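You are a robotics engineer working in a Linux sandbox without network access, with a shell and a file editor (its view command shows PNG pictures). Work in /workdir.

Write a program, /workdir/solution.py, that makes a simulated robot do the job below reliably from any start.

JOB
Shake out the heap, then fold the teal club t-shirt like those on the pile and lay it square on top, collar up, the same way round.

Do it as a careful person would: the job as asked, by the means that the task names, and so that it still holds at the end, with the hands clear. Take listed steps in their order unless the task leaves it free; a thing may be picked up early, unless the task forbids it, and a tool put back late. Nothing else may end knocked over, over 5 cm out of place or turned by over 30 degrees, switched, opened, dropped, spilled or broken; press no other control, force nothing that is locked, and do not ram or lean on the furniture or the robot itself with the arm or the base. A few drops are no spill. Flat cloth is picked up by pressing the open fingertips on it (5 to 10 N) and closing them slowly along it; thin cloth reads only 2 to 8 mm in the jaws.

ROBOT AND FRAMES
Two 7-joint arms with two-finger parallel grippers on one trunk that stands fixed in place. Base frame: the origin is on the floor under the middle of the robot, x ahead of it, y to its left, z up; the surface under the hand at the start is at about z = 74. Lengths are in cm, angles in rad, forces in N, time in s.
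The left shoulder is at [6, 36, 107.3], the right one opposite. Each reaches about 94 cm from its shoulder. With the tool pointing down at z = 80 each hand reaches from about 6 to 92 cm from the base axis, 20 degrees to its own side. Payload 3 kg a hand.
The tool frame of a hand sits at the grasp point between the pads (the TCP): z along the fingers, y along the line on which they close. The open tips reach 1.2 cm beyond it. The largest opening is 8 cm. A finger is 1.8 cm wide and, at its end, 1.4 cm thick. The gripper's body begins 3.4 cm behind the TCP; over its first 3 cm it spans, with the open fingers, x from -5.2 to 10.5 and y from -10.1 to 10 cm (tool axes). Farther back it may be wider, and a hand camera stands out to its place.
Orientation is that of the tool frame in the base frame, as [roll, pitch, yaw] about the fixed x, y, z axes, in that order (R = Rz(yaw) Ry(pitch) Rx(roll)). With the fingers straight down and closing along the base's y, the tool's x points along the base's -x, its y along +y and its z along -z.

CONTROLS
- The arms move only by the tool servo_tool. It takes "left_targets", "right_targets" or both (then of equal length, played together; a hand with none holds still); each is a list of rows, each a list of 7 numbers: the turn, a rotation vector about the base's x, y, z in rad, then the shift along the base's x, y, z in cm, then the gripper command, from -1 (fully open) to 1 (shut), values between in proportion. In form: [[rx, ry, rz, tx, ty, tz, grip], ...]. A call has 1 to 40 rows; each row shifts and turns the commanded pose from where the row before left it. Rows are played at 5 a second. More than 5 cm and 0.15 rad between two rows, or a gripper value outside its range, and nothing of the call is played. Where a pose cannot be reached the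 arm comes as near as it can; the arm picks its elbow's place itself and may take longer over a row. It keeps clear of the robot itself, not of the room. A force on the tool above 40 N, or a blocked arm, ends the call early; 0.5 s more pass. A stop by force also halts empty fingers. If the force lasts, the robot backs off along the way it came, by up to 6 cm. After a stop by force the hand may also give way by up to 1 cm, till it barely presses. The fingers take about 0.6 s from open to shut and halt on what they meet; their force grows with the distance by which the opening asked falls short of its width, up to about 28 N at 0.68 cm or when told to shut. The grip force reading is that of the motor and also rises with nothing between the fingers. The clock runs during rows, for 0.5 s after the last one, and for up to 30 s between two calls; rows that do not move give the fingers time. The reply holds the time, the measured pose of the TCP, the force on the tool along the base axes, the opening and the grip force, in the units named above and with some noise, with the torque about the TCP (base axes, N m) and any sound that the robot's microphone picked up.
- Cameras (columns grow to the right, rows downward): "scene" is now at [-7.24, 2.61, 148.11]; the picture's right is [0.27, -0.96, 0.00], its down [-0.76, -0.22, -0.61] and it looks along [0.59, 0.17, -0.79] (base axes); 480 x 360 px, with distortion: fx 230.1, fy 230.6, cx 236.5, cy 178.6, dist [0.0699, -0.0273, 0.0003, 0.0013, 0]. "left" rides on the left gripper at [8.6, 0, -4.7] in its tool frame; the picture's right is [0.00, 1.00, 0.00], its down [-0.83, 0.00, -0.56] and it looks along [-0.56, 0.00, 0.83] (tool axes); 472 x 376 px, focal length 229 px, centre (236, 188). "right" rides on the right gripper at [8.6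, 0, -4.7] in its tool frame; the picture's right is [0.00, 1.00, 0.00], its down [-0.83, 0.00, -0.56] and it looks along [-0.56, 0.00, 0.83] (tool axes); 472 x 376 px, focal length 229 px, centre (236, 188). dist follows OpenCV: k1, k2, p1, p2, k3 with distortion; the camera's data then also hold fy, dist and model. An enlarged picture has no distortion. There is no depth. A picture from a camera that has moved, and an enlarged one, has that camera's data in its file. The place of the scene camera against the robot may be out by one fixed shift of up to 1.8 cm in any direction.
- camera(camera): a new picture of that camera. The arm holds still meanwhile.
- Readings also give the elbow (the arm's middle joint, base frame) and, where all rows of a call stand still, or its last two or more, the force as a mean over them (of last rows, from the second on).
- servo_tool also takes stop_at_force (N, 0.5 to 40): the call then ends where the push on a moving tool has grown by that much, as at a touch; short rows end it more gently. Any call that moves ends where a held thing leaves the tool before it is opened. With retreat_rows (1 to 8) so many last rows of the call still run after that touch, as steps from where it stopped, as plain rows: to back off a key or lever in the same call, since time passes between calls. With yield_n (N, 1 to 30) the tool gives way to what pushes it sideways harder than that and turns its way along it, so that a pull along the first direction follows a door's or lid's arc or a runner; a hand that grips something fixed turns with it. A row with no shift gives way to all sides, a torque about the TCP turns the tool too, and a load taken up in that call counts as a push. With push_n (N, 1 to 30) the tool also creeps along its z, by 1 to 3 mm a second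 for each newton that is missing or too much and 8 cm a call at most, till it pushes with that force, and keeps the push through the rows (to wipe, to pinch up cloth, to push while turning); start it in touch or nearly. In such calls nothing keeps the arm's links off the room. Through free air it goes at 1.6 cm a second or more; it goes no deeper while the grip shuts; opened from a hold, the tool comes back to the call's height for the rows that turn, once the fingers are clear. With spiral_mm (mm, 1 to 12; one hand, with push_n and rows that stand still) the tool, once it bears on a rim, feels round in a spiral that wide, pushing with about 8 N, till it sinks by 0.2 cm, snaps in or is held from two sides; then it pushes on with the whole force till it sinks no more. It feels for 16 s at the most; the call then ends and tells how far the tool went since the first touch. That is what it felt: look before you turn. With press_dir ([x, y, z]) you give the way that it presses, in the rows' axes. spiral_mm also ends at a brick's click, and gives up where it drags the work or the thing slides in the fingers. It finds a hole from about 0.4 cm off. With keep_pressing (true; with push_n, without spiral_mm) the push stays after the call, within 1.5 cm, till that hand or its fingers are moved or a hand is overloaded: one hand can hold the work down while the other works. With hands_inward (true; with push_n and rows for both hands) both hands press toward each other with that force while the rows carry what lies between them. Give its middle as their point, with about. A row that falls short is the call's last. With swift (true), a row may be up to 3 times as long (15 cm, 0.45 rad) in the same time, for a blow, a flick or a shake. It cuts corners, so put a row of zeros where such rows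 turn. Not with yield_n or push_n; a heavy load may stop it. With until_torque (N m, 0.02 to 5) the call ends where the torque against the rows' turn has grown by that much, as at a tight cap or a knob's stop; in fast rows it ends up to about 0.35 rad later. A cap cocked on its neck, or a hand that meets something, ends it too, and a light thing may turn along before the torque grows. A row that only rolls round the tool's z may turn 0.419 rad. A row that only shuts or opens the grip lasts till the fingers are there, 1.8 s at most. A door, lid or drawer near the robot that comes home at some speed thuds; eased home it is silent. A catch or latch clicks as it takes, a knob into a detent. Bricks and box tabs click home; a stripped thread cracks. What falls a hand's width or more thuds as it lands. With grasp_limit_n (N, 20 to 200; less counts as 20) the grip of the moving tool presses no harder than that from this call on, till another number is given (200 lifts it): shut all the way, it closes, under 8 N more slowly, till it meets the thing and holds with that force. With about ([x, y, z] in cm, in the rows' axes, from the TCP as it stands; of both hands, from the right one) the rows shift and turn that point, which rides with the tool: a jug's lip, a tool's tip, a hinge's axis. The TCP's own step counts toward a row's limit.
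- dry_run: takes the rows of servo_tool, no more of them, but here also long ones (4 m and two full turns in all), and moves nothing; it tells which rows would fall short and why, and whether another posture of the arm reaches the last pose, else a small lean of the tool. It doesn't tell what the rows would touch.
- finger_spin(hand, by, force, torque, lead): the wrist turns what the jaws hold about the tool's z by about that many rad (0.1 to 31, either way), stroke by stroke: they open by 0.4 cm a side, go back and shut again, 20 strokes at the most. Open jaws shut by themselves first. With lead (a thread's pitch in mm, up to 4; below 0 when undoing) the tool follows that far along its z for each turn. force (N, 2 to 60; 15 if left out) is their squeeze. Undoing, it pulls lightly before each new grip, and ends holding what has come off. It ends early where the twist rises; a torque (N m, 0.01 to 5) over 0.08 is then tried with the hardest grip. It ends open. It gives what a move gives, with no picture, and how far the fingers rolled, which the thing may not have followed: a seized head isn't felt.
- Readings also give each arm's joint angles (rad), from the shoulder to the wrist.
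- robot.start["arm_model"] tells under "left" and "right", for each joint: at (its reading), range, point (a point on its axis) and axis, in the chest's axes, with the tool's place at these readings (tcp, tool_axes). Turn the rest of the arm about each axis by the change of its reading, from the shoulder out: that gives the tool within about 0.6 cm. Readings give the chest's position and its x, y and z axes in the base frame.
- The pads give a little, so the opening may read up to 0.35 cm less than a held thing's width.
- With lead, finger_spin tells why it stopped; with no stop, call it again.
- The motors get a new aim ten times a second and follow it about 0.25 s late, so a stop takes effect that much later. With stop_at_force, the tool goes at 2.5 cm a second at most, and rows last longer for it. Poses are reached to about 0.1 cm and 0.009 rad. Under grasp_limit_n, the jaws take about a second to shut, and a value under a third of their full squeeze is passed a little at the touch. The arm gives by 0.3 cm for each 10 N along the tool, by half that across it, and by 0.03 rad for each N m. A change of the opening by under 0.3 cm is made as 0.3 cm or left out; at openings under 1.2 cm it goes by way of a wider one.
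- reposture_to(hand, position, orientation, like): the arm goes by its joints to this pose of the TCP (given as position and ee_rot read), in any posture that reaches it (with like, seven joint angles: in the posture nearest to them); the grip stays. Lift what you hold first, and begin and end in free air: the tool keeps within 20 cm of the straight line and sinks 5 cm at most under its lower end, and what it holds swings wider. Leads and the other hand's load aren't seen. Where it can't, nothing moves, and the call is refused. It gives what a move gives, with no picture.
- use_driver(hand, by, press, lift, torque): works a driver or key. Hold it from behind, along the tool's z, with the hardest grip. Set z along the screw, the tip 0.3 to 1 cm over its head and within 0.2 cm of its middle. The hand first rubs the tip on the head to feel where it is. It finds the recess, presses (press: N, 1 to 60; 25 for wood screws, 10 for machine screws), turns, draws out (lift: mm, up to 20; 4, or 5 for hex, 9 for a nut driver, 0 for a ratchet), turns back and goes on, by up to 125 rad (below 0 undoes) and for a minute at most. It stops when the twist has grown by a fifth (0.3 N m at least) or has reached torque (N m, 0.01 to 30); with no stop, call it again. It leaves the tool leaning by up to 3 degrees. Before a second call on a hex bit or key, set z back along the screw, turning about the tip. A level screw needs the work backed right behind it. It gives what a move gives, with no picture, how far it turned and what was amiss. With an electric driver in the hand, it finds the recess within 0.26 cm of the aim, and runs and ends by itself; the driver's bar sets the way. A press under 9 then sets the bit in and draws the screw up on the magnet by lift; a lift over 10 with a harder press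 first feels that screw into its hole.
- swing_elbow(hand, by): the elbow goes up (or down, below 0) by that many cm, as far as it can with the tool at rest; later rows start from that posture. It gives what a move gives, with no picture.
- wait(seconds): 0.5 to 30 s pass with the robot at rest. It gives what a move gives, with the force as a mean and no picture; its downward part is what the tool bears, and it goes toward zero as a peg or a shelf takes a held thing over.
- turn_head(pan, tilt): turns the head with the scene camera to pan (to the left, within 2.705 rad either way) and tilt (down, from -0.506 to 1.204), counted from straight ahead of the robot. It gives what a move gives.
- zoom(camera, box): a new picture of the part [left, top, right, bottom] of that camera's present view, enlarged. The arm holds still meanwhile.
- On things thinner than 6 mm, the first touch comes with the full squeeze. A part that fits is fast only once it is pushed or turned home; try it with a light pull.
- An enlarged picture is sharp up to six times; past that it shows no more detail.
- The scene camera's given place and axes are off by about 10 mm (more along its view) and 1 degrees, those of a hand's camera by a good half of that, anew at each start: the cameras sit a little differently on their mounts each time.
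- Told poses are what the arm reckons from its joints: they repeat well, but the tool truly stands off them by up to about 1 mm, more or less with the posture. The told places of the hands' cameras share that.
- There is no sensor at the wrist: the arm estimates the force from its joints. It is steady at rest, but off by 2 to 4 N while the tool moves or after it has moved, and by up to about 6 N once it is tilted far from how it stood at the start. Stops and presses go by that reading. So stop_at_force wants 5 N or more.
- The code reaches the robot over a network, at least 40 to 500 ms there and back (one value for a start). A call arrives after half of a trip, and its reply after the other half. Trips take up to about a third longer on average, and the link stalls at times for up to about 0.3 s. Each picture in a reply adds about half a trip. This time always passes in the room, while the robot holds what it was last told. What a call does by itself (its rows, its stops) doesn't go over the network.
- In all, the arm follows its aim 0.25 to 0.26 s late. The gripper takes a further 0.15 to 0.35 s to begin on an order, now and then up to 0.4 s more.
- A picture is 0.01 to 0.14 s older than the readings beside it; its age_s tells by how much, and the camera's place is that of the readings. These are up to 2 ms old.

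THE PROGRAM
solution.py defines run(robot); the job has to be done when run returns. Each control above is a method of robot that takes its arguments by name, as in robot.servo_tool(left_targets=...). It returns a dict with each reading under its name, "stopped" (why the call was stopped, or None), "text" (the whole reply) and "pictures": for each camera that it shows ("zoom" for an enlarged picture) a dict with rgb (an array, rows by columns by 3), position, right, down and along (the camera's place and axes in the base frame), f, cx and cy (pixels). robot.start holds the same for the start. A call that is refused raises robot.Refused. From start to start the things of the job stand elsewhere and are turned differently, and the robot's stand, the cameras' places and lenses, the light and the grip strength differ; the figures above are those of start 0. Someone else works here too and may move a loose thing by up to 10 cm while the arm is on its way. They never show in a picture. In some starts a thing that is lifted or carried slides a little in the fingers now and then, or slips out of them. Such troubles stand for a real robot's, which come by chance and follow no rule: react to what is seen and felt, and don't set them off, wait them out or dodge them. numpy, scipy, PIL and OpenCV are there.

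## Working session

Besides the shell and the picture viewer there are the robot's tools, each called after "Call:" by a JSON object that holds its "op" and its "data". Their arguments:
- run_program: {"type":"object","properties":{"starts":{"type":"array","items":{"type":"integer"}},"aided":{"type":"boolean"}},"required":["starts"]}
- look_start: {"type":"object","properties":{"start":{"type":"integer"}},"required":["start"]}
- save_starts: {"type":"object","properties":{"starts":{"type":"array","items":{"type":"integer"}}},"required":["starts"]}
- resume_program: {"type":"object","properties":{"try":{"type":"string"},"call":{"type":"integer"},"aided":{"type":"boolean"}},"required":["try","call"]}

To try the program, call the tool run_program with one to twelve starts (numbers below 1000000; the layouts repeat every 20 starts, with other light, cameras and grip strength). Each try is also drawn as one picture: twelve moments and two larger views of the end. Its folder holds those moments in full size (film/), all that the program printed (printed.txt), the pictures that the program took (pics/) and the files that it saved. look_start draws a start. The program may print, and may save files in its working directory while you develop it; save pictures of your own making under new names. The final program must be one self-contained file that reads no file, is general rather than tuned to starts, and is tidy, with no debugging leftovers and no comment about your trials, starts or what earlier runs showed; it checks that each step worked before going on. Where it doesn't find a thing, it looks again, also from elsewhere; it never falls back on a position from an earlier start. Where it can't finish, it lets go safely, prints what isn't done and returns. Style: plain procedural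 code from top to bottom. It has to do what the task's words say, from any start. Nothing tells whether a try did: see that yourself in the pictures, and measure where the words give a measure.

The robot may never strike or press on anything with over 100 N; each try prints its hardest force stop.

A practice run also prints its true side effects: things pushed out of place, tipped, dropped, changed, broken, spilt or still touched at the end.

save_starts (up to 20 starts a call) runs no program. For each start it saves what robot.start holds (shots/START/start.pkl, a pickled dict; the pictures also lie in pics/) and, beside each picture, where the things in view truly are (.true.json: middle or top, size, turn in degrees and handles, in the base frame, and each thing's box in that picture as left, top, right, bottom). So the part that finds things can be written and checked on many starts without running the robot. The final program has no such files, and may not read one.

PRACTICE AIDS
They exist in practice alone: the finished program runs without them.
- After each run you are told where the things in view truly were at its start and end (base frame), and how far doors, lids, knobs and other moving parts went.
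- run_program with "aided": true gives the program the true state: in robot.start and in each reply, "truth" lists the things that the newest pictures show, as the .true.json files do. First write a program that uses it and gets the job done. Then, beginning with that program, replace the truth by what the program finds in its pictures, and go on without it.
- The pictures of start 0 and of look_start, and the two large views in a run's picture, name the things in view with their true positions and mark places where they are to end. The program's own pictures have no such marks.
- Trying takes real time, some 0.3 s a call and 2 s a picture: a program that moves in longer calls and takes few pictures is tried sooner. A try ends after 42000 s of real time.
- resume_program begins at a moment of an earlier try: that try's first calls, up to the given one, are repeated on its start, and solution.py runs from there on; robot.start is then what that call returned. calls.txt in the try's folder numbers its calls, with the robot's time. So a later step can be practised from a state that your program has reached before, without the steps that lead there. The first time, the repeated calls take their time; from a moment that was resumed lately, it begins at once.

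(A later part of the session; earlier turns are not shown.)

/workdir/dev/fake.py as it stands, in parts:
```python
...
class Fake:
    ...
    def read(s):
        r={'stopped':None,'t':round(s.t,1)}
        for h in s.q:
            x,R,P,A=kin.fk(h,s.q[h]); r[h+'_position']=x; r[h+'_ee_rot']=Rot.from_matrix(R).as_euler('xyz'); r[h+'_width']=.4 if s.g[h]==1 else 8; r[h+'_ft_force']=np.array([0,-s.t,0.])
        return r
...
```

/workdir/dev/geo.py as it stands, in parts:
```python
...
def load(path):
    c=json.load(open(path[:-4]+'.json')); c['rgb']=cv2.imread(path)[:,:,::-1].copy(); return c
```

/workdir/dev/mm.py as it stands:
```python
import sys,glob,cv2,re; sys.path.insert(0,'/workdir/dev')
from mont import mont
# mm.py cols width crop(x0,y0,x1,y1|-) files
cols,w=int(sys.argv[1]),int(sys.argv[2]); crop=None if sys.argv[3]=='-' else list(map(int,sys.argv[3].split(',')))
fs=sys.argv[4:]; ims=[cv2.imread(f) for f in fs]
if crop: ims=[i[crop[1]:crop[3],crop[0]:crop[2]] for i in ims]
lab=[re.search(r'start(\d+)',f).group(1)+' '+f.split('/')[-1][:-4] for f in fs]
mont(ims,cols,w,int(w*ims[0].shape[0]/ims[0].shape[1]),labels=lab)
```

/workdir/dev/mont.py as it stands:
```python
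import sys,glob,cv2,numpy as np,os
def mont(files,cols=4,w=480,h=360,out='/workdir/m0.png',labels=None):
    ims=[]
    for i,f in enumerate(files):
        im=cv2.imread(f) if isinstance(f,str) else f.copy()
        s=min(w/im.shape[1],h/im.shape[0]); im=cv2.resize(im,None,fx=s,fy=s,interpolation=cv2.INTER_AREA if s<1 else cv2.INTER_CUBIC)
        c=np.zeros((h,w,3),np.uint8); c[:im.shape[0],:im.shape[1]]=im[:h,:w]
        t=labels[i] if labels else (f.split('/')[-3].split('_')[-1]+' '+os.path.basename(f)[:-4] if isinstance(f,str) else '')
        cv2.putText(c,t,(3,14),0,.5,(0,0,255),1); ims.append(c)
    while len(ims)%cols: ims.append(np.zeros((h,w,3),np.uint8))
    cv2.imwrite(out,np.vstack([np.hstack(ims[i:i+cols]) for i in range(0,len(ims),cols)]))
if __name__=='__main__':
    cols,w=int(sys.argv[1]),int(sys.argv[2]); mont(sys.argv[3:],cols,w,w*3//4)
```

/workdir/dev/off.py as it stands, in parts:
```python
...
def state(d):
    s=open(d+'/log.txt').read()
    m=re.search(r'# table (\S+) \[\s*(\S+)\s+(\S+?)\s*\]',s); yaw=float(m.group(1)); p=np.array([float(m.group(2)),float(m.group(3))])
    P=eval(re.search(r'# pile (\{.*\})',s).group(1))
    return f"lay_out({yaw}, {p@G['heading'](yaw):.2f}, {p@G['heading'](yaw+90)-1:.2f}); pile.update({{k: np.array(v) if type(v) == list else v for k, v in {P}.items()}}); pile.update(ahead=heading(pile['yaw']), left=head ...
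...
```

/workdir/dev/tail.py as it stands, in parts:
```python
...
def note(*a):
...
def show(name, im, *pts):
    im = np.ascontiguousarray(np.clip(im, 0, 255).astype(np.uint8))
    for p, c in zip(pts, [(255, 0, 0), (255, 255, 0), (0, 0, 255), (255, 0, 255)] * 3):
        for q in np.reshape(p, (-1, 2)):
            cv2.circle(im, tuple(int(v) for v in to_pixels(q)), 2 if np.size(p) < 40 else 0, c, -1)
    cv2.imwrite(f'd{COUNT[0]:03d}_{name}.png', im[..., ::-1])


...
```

View /workdir/m0.png

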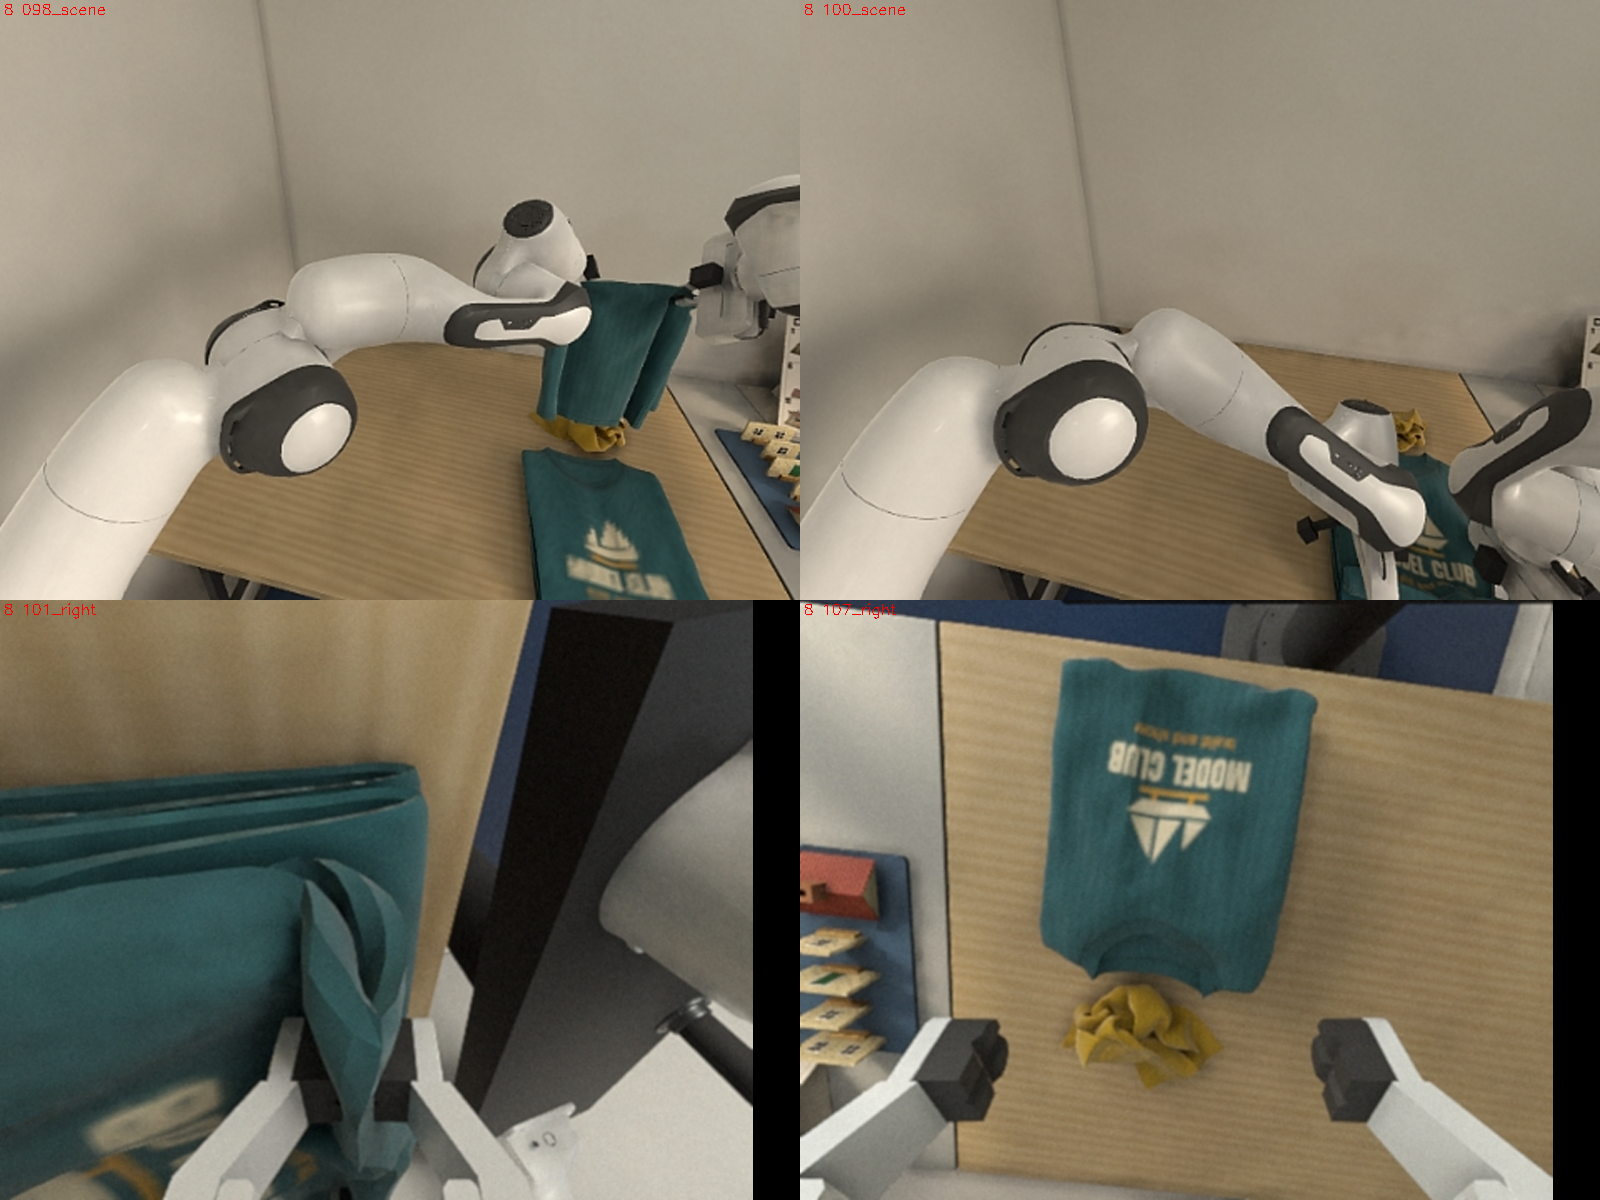

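```bash
cd /workdir; R=runs/021_start; python3 dev/mm.py 4 480 - ${R}1/d040* ${R}1/d052* ${R}10/d040* ${R}10/d052* ${R}4/d040* ${R}4/d052* ${R}1/d08*tip.png ${R}1/d104* ${R}9/d129* ${R}9/d150* ${R}6/d020*
```

```text
(no output)
```

View /workdir/m0.png

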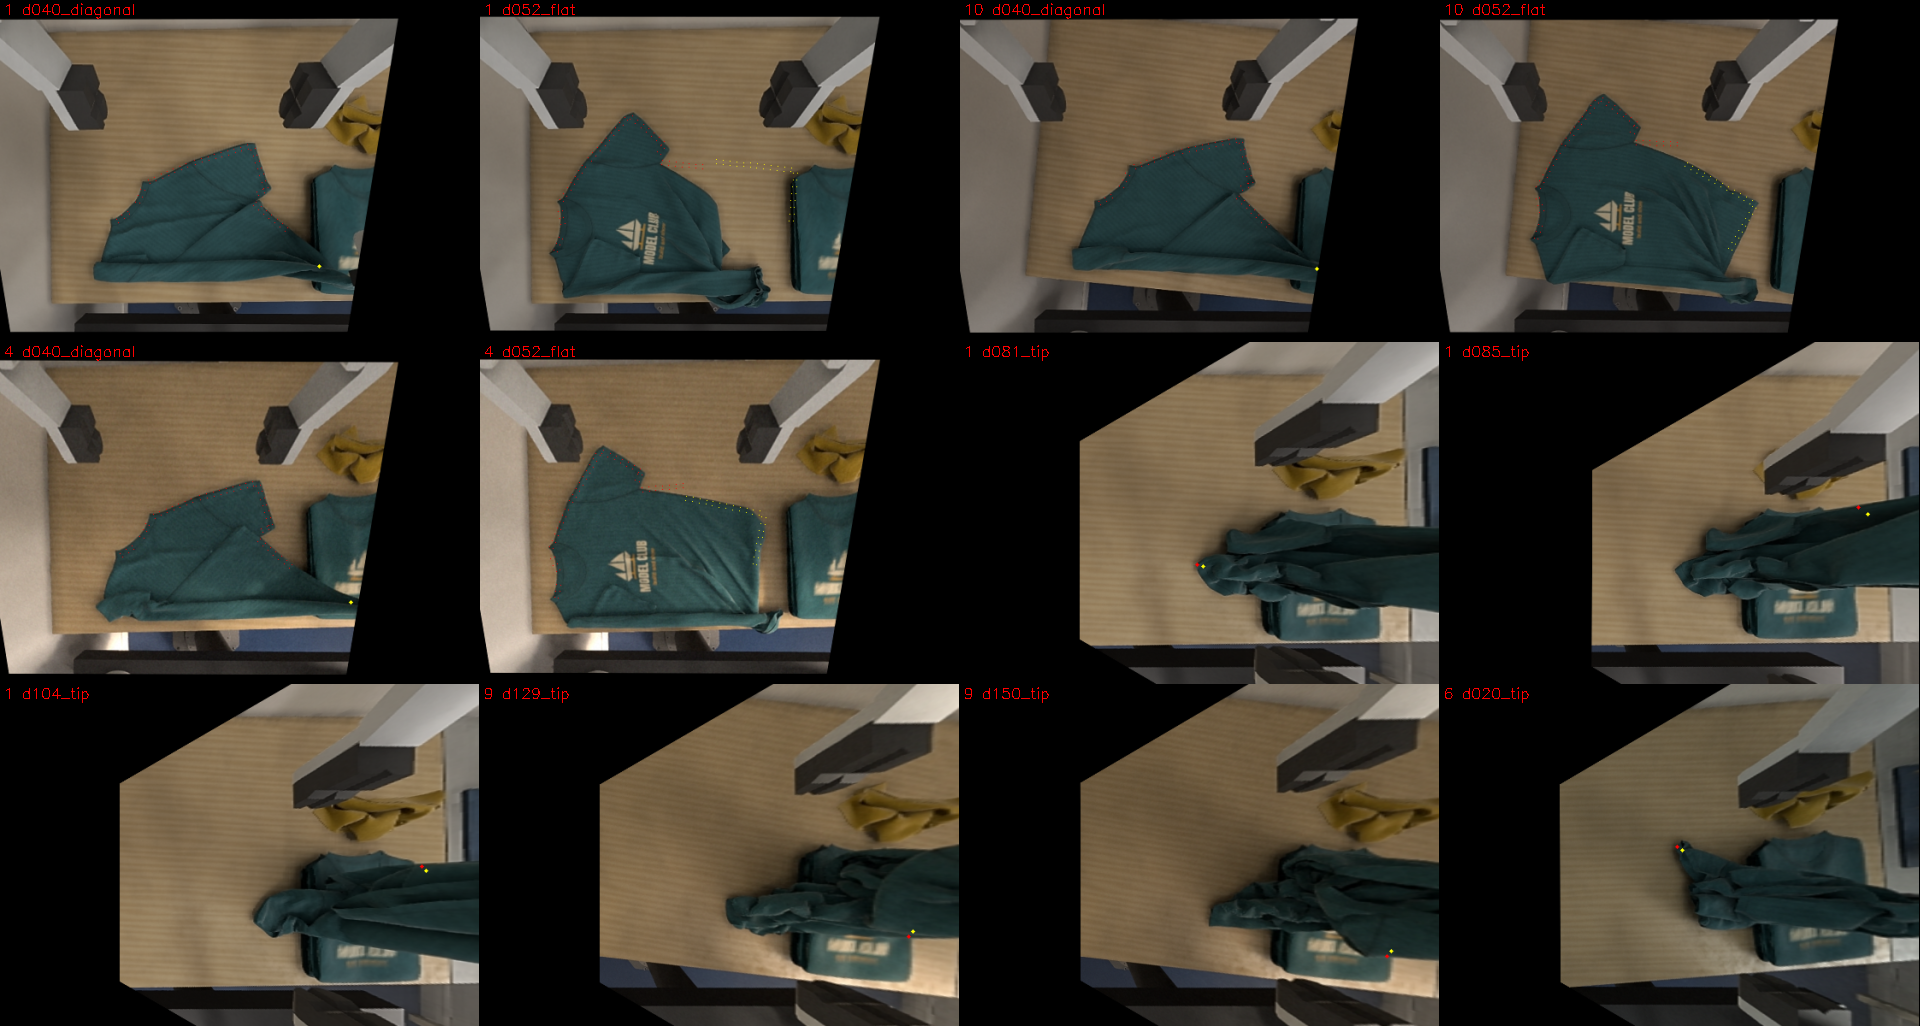

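```bash
cd /workdir; R=runs/021_start; python3 dev/mm.py 5 380 40,60,480,380 $(ls ${R}3/d*{tip,diagonal,sleeve}.png | sort) $(ls ${R}13/d0[0-8]*{tip,diagonal,sleeve}.png | sort) ${R}5/d040* ${R}5/d*sleeve* ${R}10/d093* ${R}10/d*sleeve*
```

```text
(no output)
```

View /workdir/m0.png

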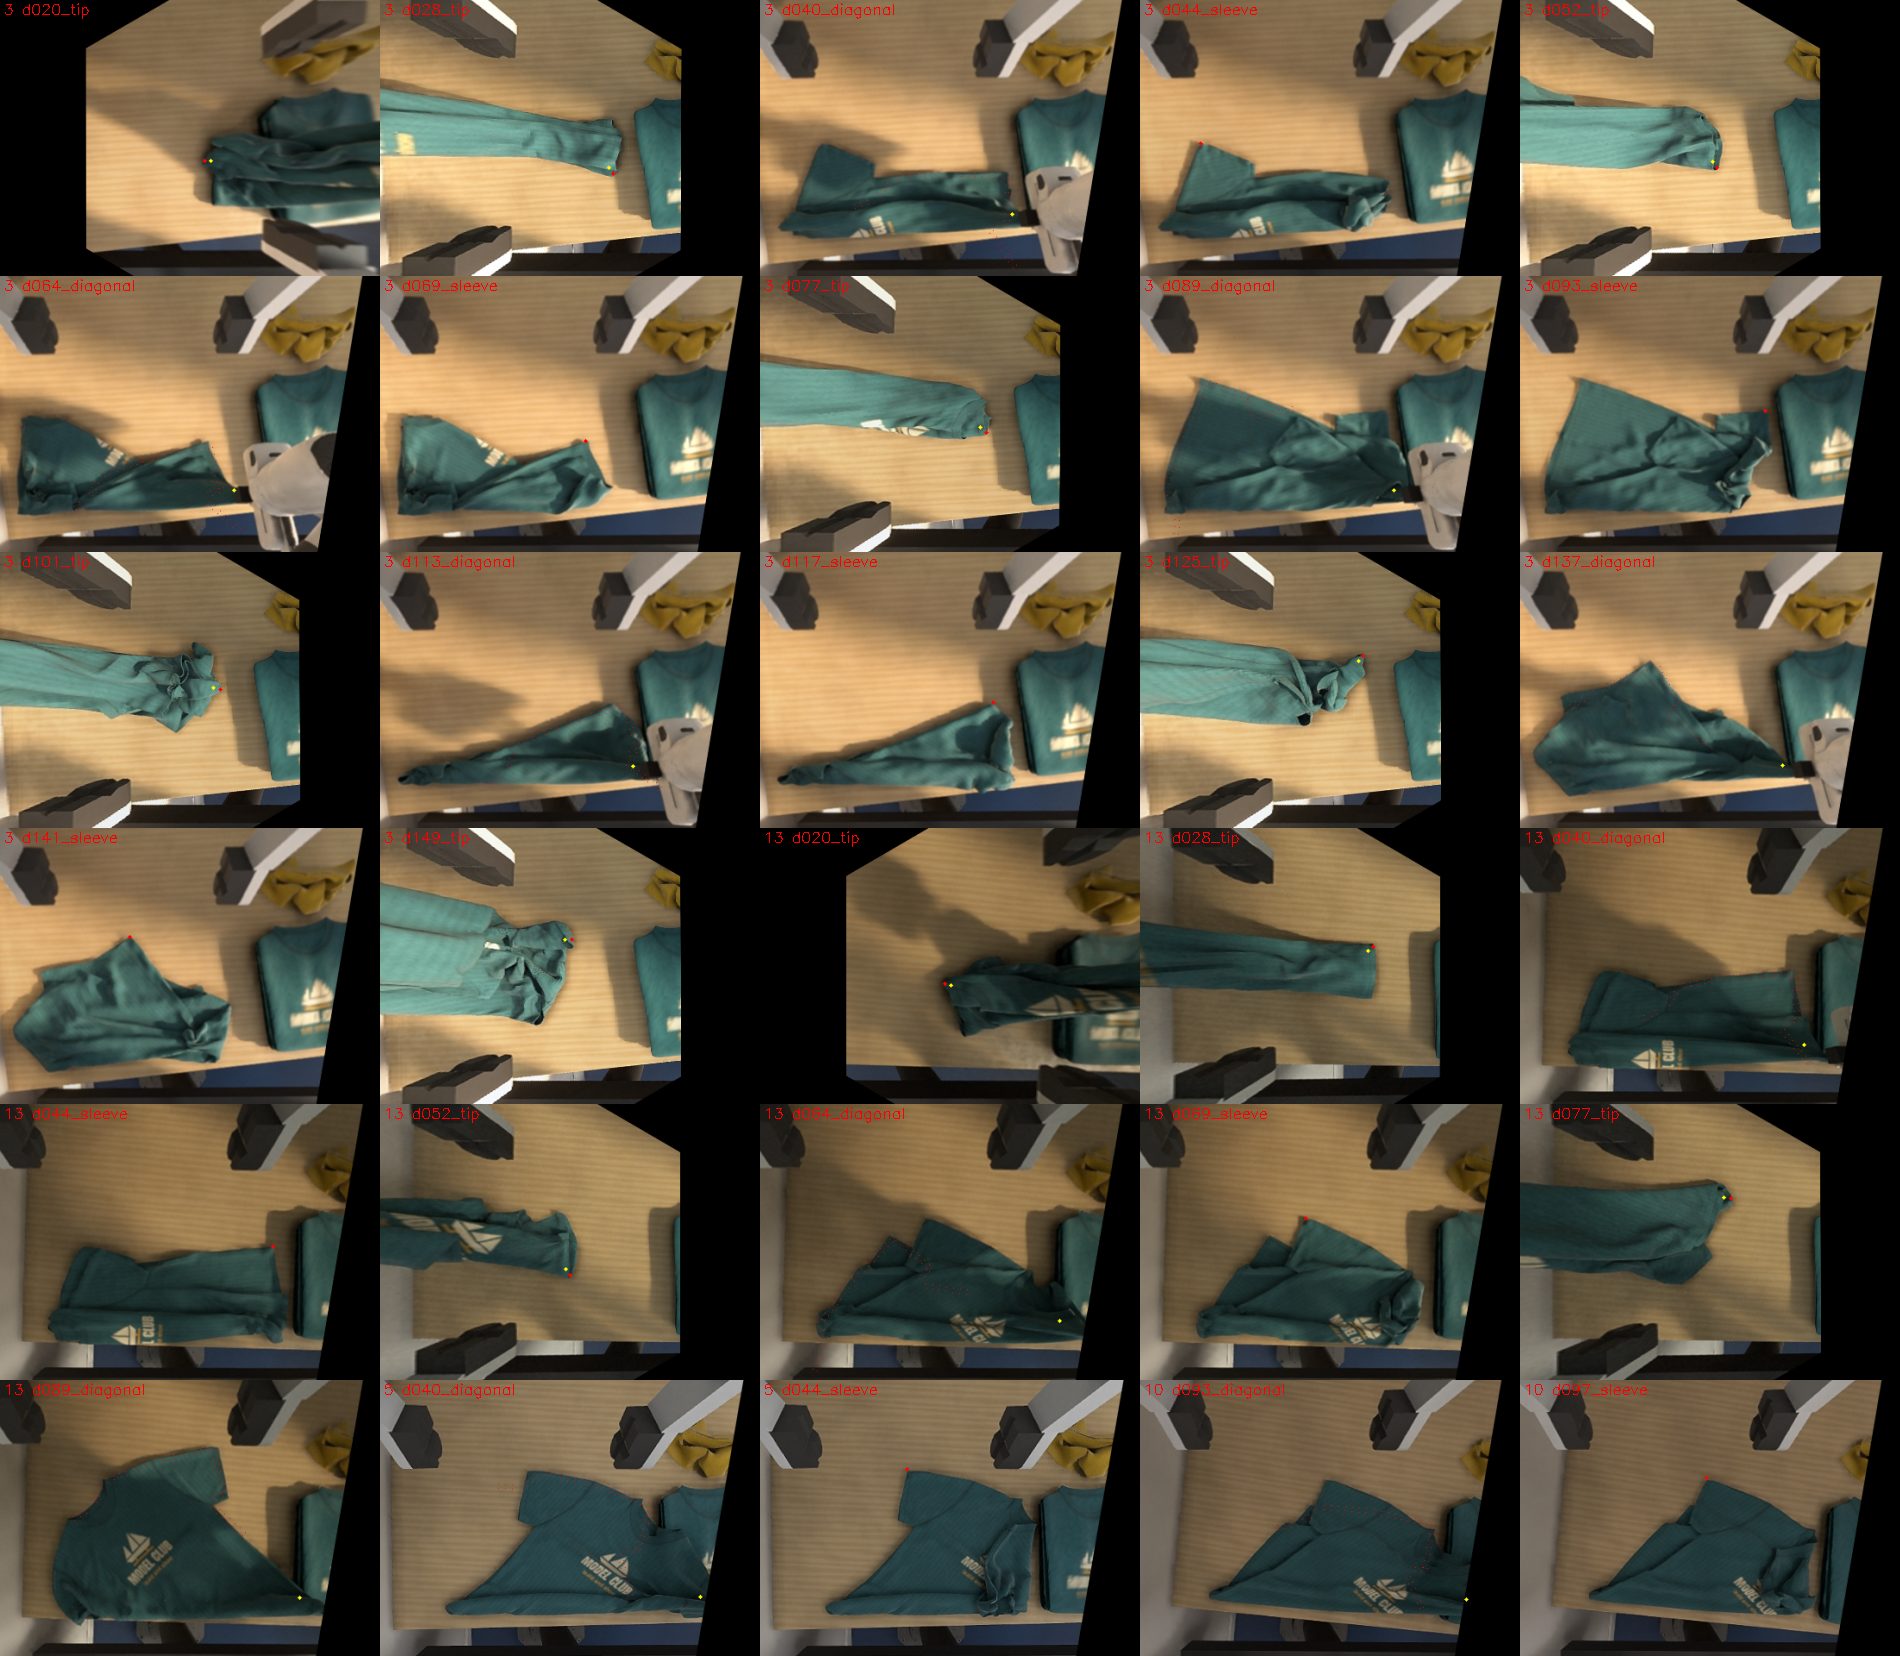

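```bash
cd /workdir; cat dev/off.py | head -40; cat > /tmp/t.py <<'EOF'
import sys,glob,pickle,re,cv2,numpy as np
G={}; exec(open('dev/sol.py').read()+"\ndef note(*a):pass\ndef show(*a):pass\n",G)
for s in (0,2,4,5,6,7,9,10,11,13):
    d=f'runs/021_start{s}'; t,p,c=pickle.load(open(d+'/state.pkl','rb')); G['table'].update(t); G['pile'].update(p)
    rgb=cv2.imread(sorted(glob.glob(d+'/d*strip.png'))[-1])[...,::-1].astype(np.float32)
    G['plan_view']=lambda *a: rgb
    pic={'position':[42,10,122]}
    pose,length,edges,off=G['find_strip'](pic)
    mask=G['find_shirt'](pic,75.2)[1]; m=G['PLAN'][G['printed'](rgb,mask)]
    down=(m-pose[:2])@G['heading'](pose[2]-90)
    log=open(d+'/log.txt').read()
    pr=float(re.findall(r'top shirt [\d.]+ \[\s*([-\d.]+)',log)[-1]); near=float(re.search(r'near/right \[\s*([-\d.]+)',log).group(1))
    print(s,'len %.1f motif down %.1f  p98 %.1f area %.0f pinch-motif %.1f  result %.1f  diff %.1f'%(length,down.mean(),np.percentile(down,98),len(m)/16,p['length']-1.2-down.mean(),pr+near,p['length']-1.2-down.mean()-pr-near), 'z',p['z'].round(1))
EOF
python3 /tmp/t.py; R=runs/021_start; python3 dev/mm.py 4 470 40,130,440,350 ${R}{0,5,6,9,11,13}/d*strip.png ${R}4/d*strip.png
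```

```text
"""offline access to a run's state and pictures"""
import sys; sys.path.insert(0,'/workdir/dev')
import numpy as np, cv2, traceback, glob, re, geo
from mont import mont
G={'traceback':traceback,'T_LIMIT':1e9,'note':lambda *a:None,'show':lambda *a:None,'truly':lambda h:None,'V':0}
exec(compile(open('/workdir/dev/sol.py').read(),'sol','exec'),G)
def state(d):
    s=open(d+'/log.txt').read()
    m=re.search(r'# table (\S+) \[\s*(\S+)\s+(\S+?)\s*\]',s); yaw=float(m.group(1)); p=np.array([float(m.group(2)),float(m.group(3))])
    P=eval(re.search(r'# pile (\{.*\})',s).group(1))
    return f"lay_out({yaw}, {p@G['heading'](yaw):.2f}, {p@G['heading'](yaw+90)-1:.2f}); pile.update({{k: np.array(v) if type(v) == list else v for k, v in {P}.items()}}); pile.update(ahead=heading(pile['yaw']), left=heading(pile['yaw'] + 90))"
def shots(d):
    try: exec(state(d),G)
    except AttributeError: pass
    fs=[f for f in sorted(glob.glob(d+'/pics/*.png')) if '/000_' not in f]; L=open(d+'/log.txt').read().split('\n'); k=0
    for i,l in enumerate(L):
        m=re.match(r'\[(\d+)\] (camera|zoom) (\S+)',l)
        if m:
            t=re.search(r'TRUE (\[\[.*\]\]) neck (\[.*?\])',L[i+1])
            yield int(m.group(1)),m.group(3),fs[k],(np.array(eval(t.group(1))+[eval(t.group(2))]) if t else None); k+=1
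def draw(rgb,*pts):
    im=np.ascontiguousarray(np.clip(rgb,0,255).astype(np.uint8))
    for p,c in zip(pts,[(255,0,0),(255,255,0),(0,0,255),(255,0,255)]*3):
        for q in np.reshape(p,(-1,2)): cv2.circle(im,tuple(int(v) for v in G['to_pixels'](q)),3 if np.size(p)<12 else 1,c,-1)
    return im[...,::-1]
if __name__=='__main__': print(state(sys.argv[1]))
0 len 67.5 motif down 24.4  p98 30.0 area 107 pinch-motif 9.3  result -1.3  diff 10.6 z 76.6
2 len 68.4 motif down 24.2  p98 30.0 area 114 pinch-motif 9.0  result -0.7  diff 9.7 z 77.8
4 len 68.9 motif down 25.0  p98 30.8 area 119 pinch-motif 8.4  result -1.5  diff 9.9 z 77.2
5 len 68.9 motif down 24.7  p98 30.4 area 106 pinch-motif 9.1  result -0.4  diff 9.5 z 77.8
6 len 69.3 motif down 25.2  p98 31.2 area 108 pinch-motif 8.6  result -1.5  diff 10.1 z 77.6
7 len 69.1 motif down 25.3  p98 31.1 area 101 pinch-motif 8.5  result -1.6  diff 10.1 z 77.2
9 len 67.6 motif down 24.5  p98 30.3 area 109 pinch-motif 9.1  result -1.0  diff 10.1 z 77.0
10 len 68.0 motif down 23.8  p98 29.6 area 106 pinch-motif 9.9  result -0.4  diff 10.3 z 77.0
11 len 69.2 motif down 25.3  p98 31.0 area 109 pinch-motif 8.6  result -1.0  diff 9.6 z 77.0
13 len 68.0 motif down 22.8  p98 28.5 area 95 pinch-motif 10.7  result 1.1  diff 9.6 z 77.2
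```

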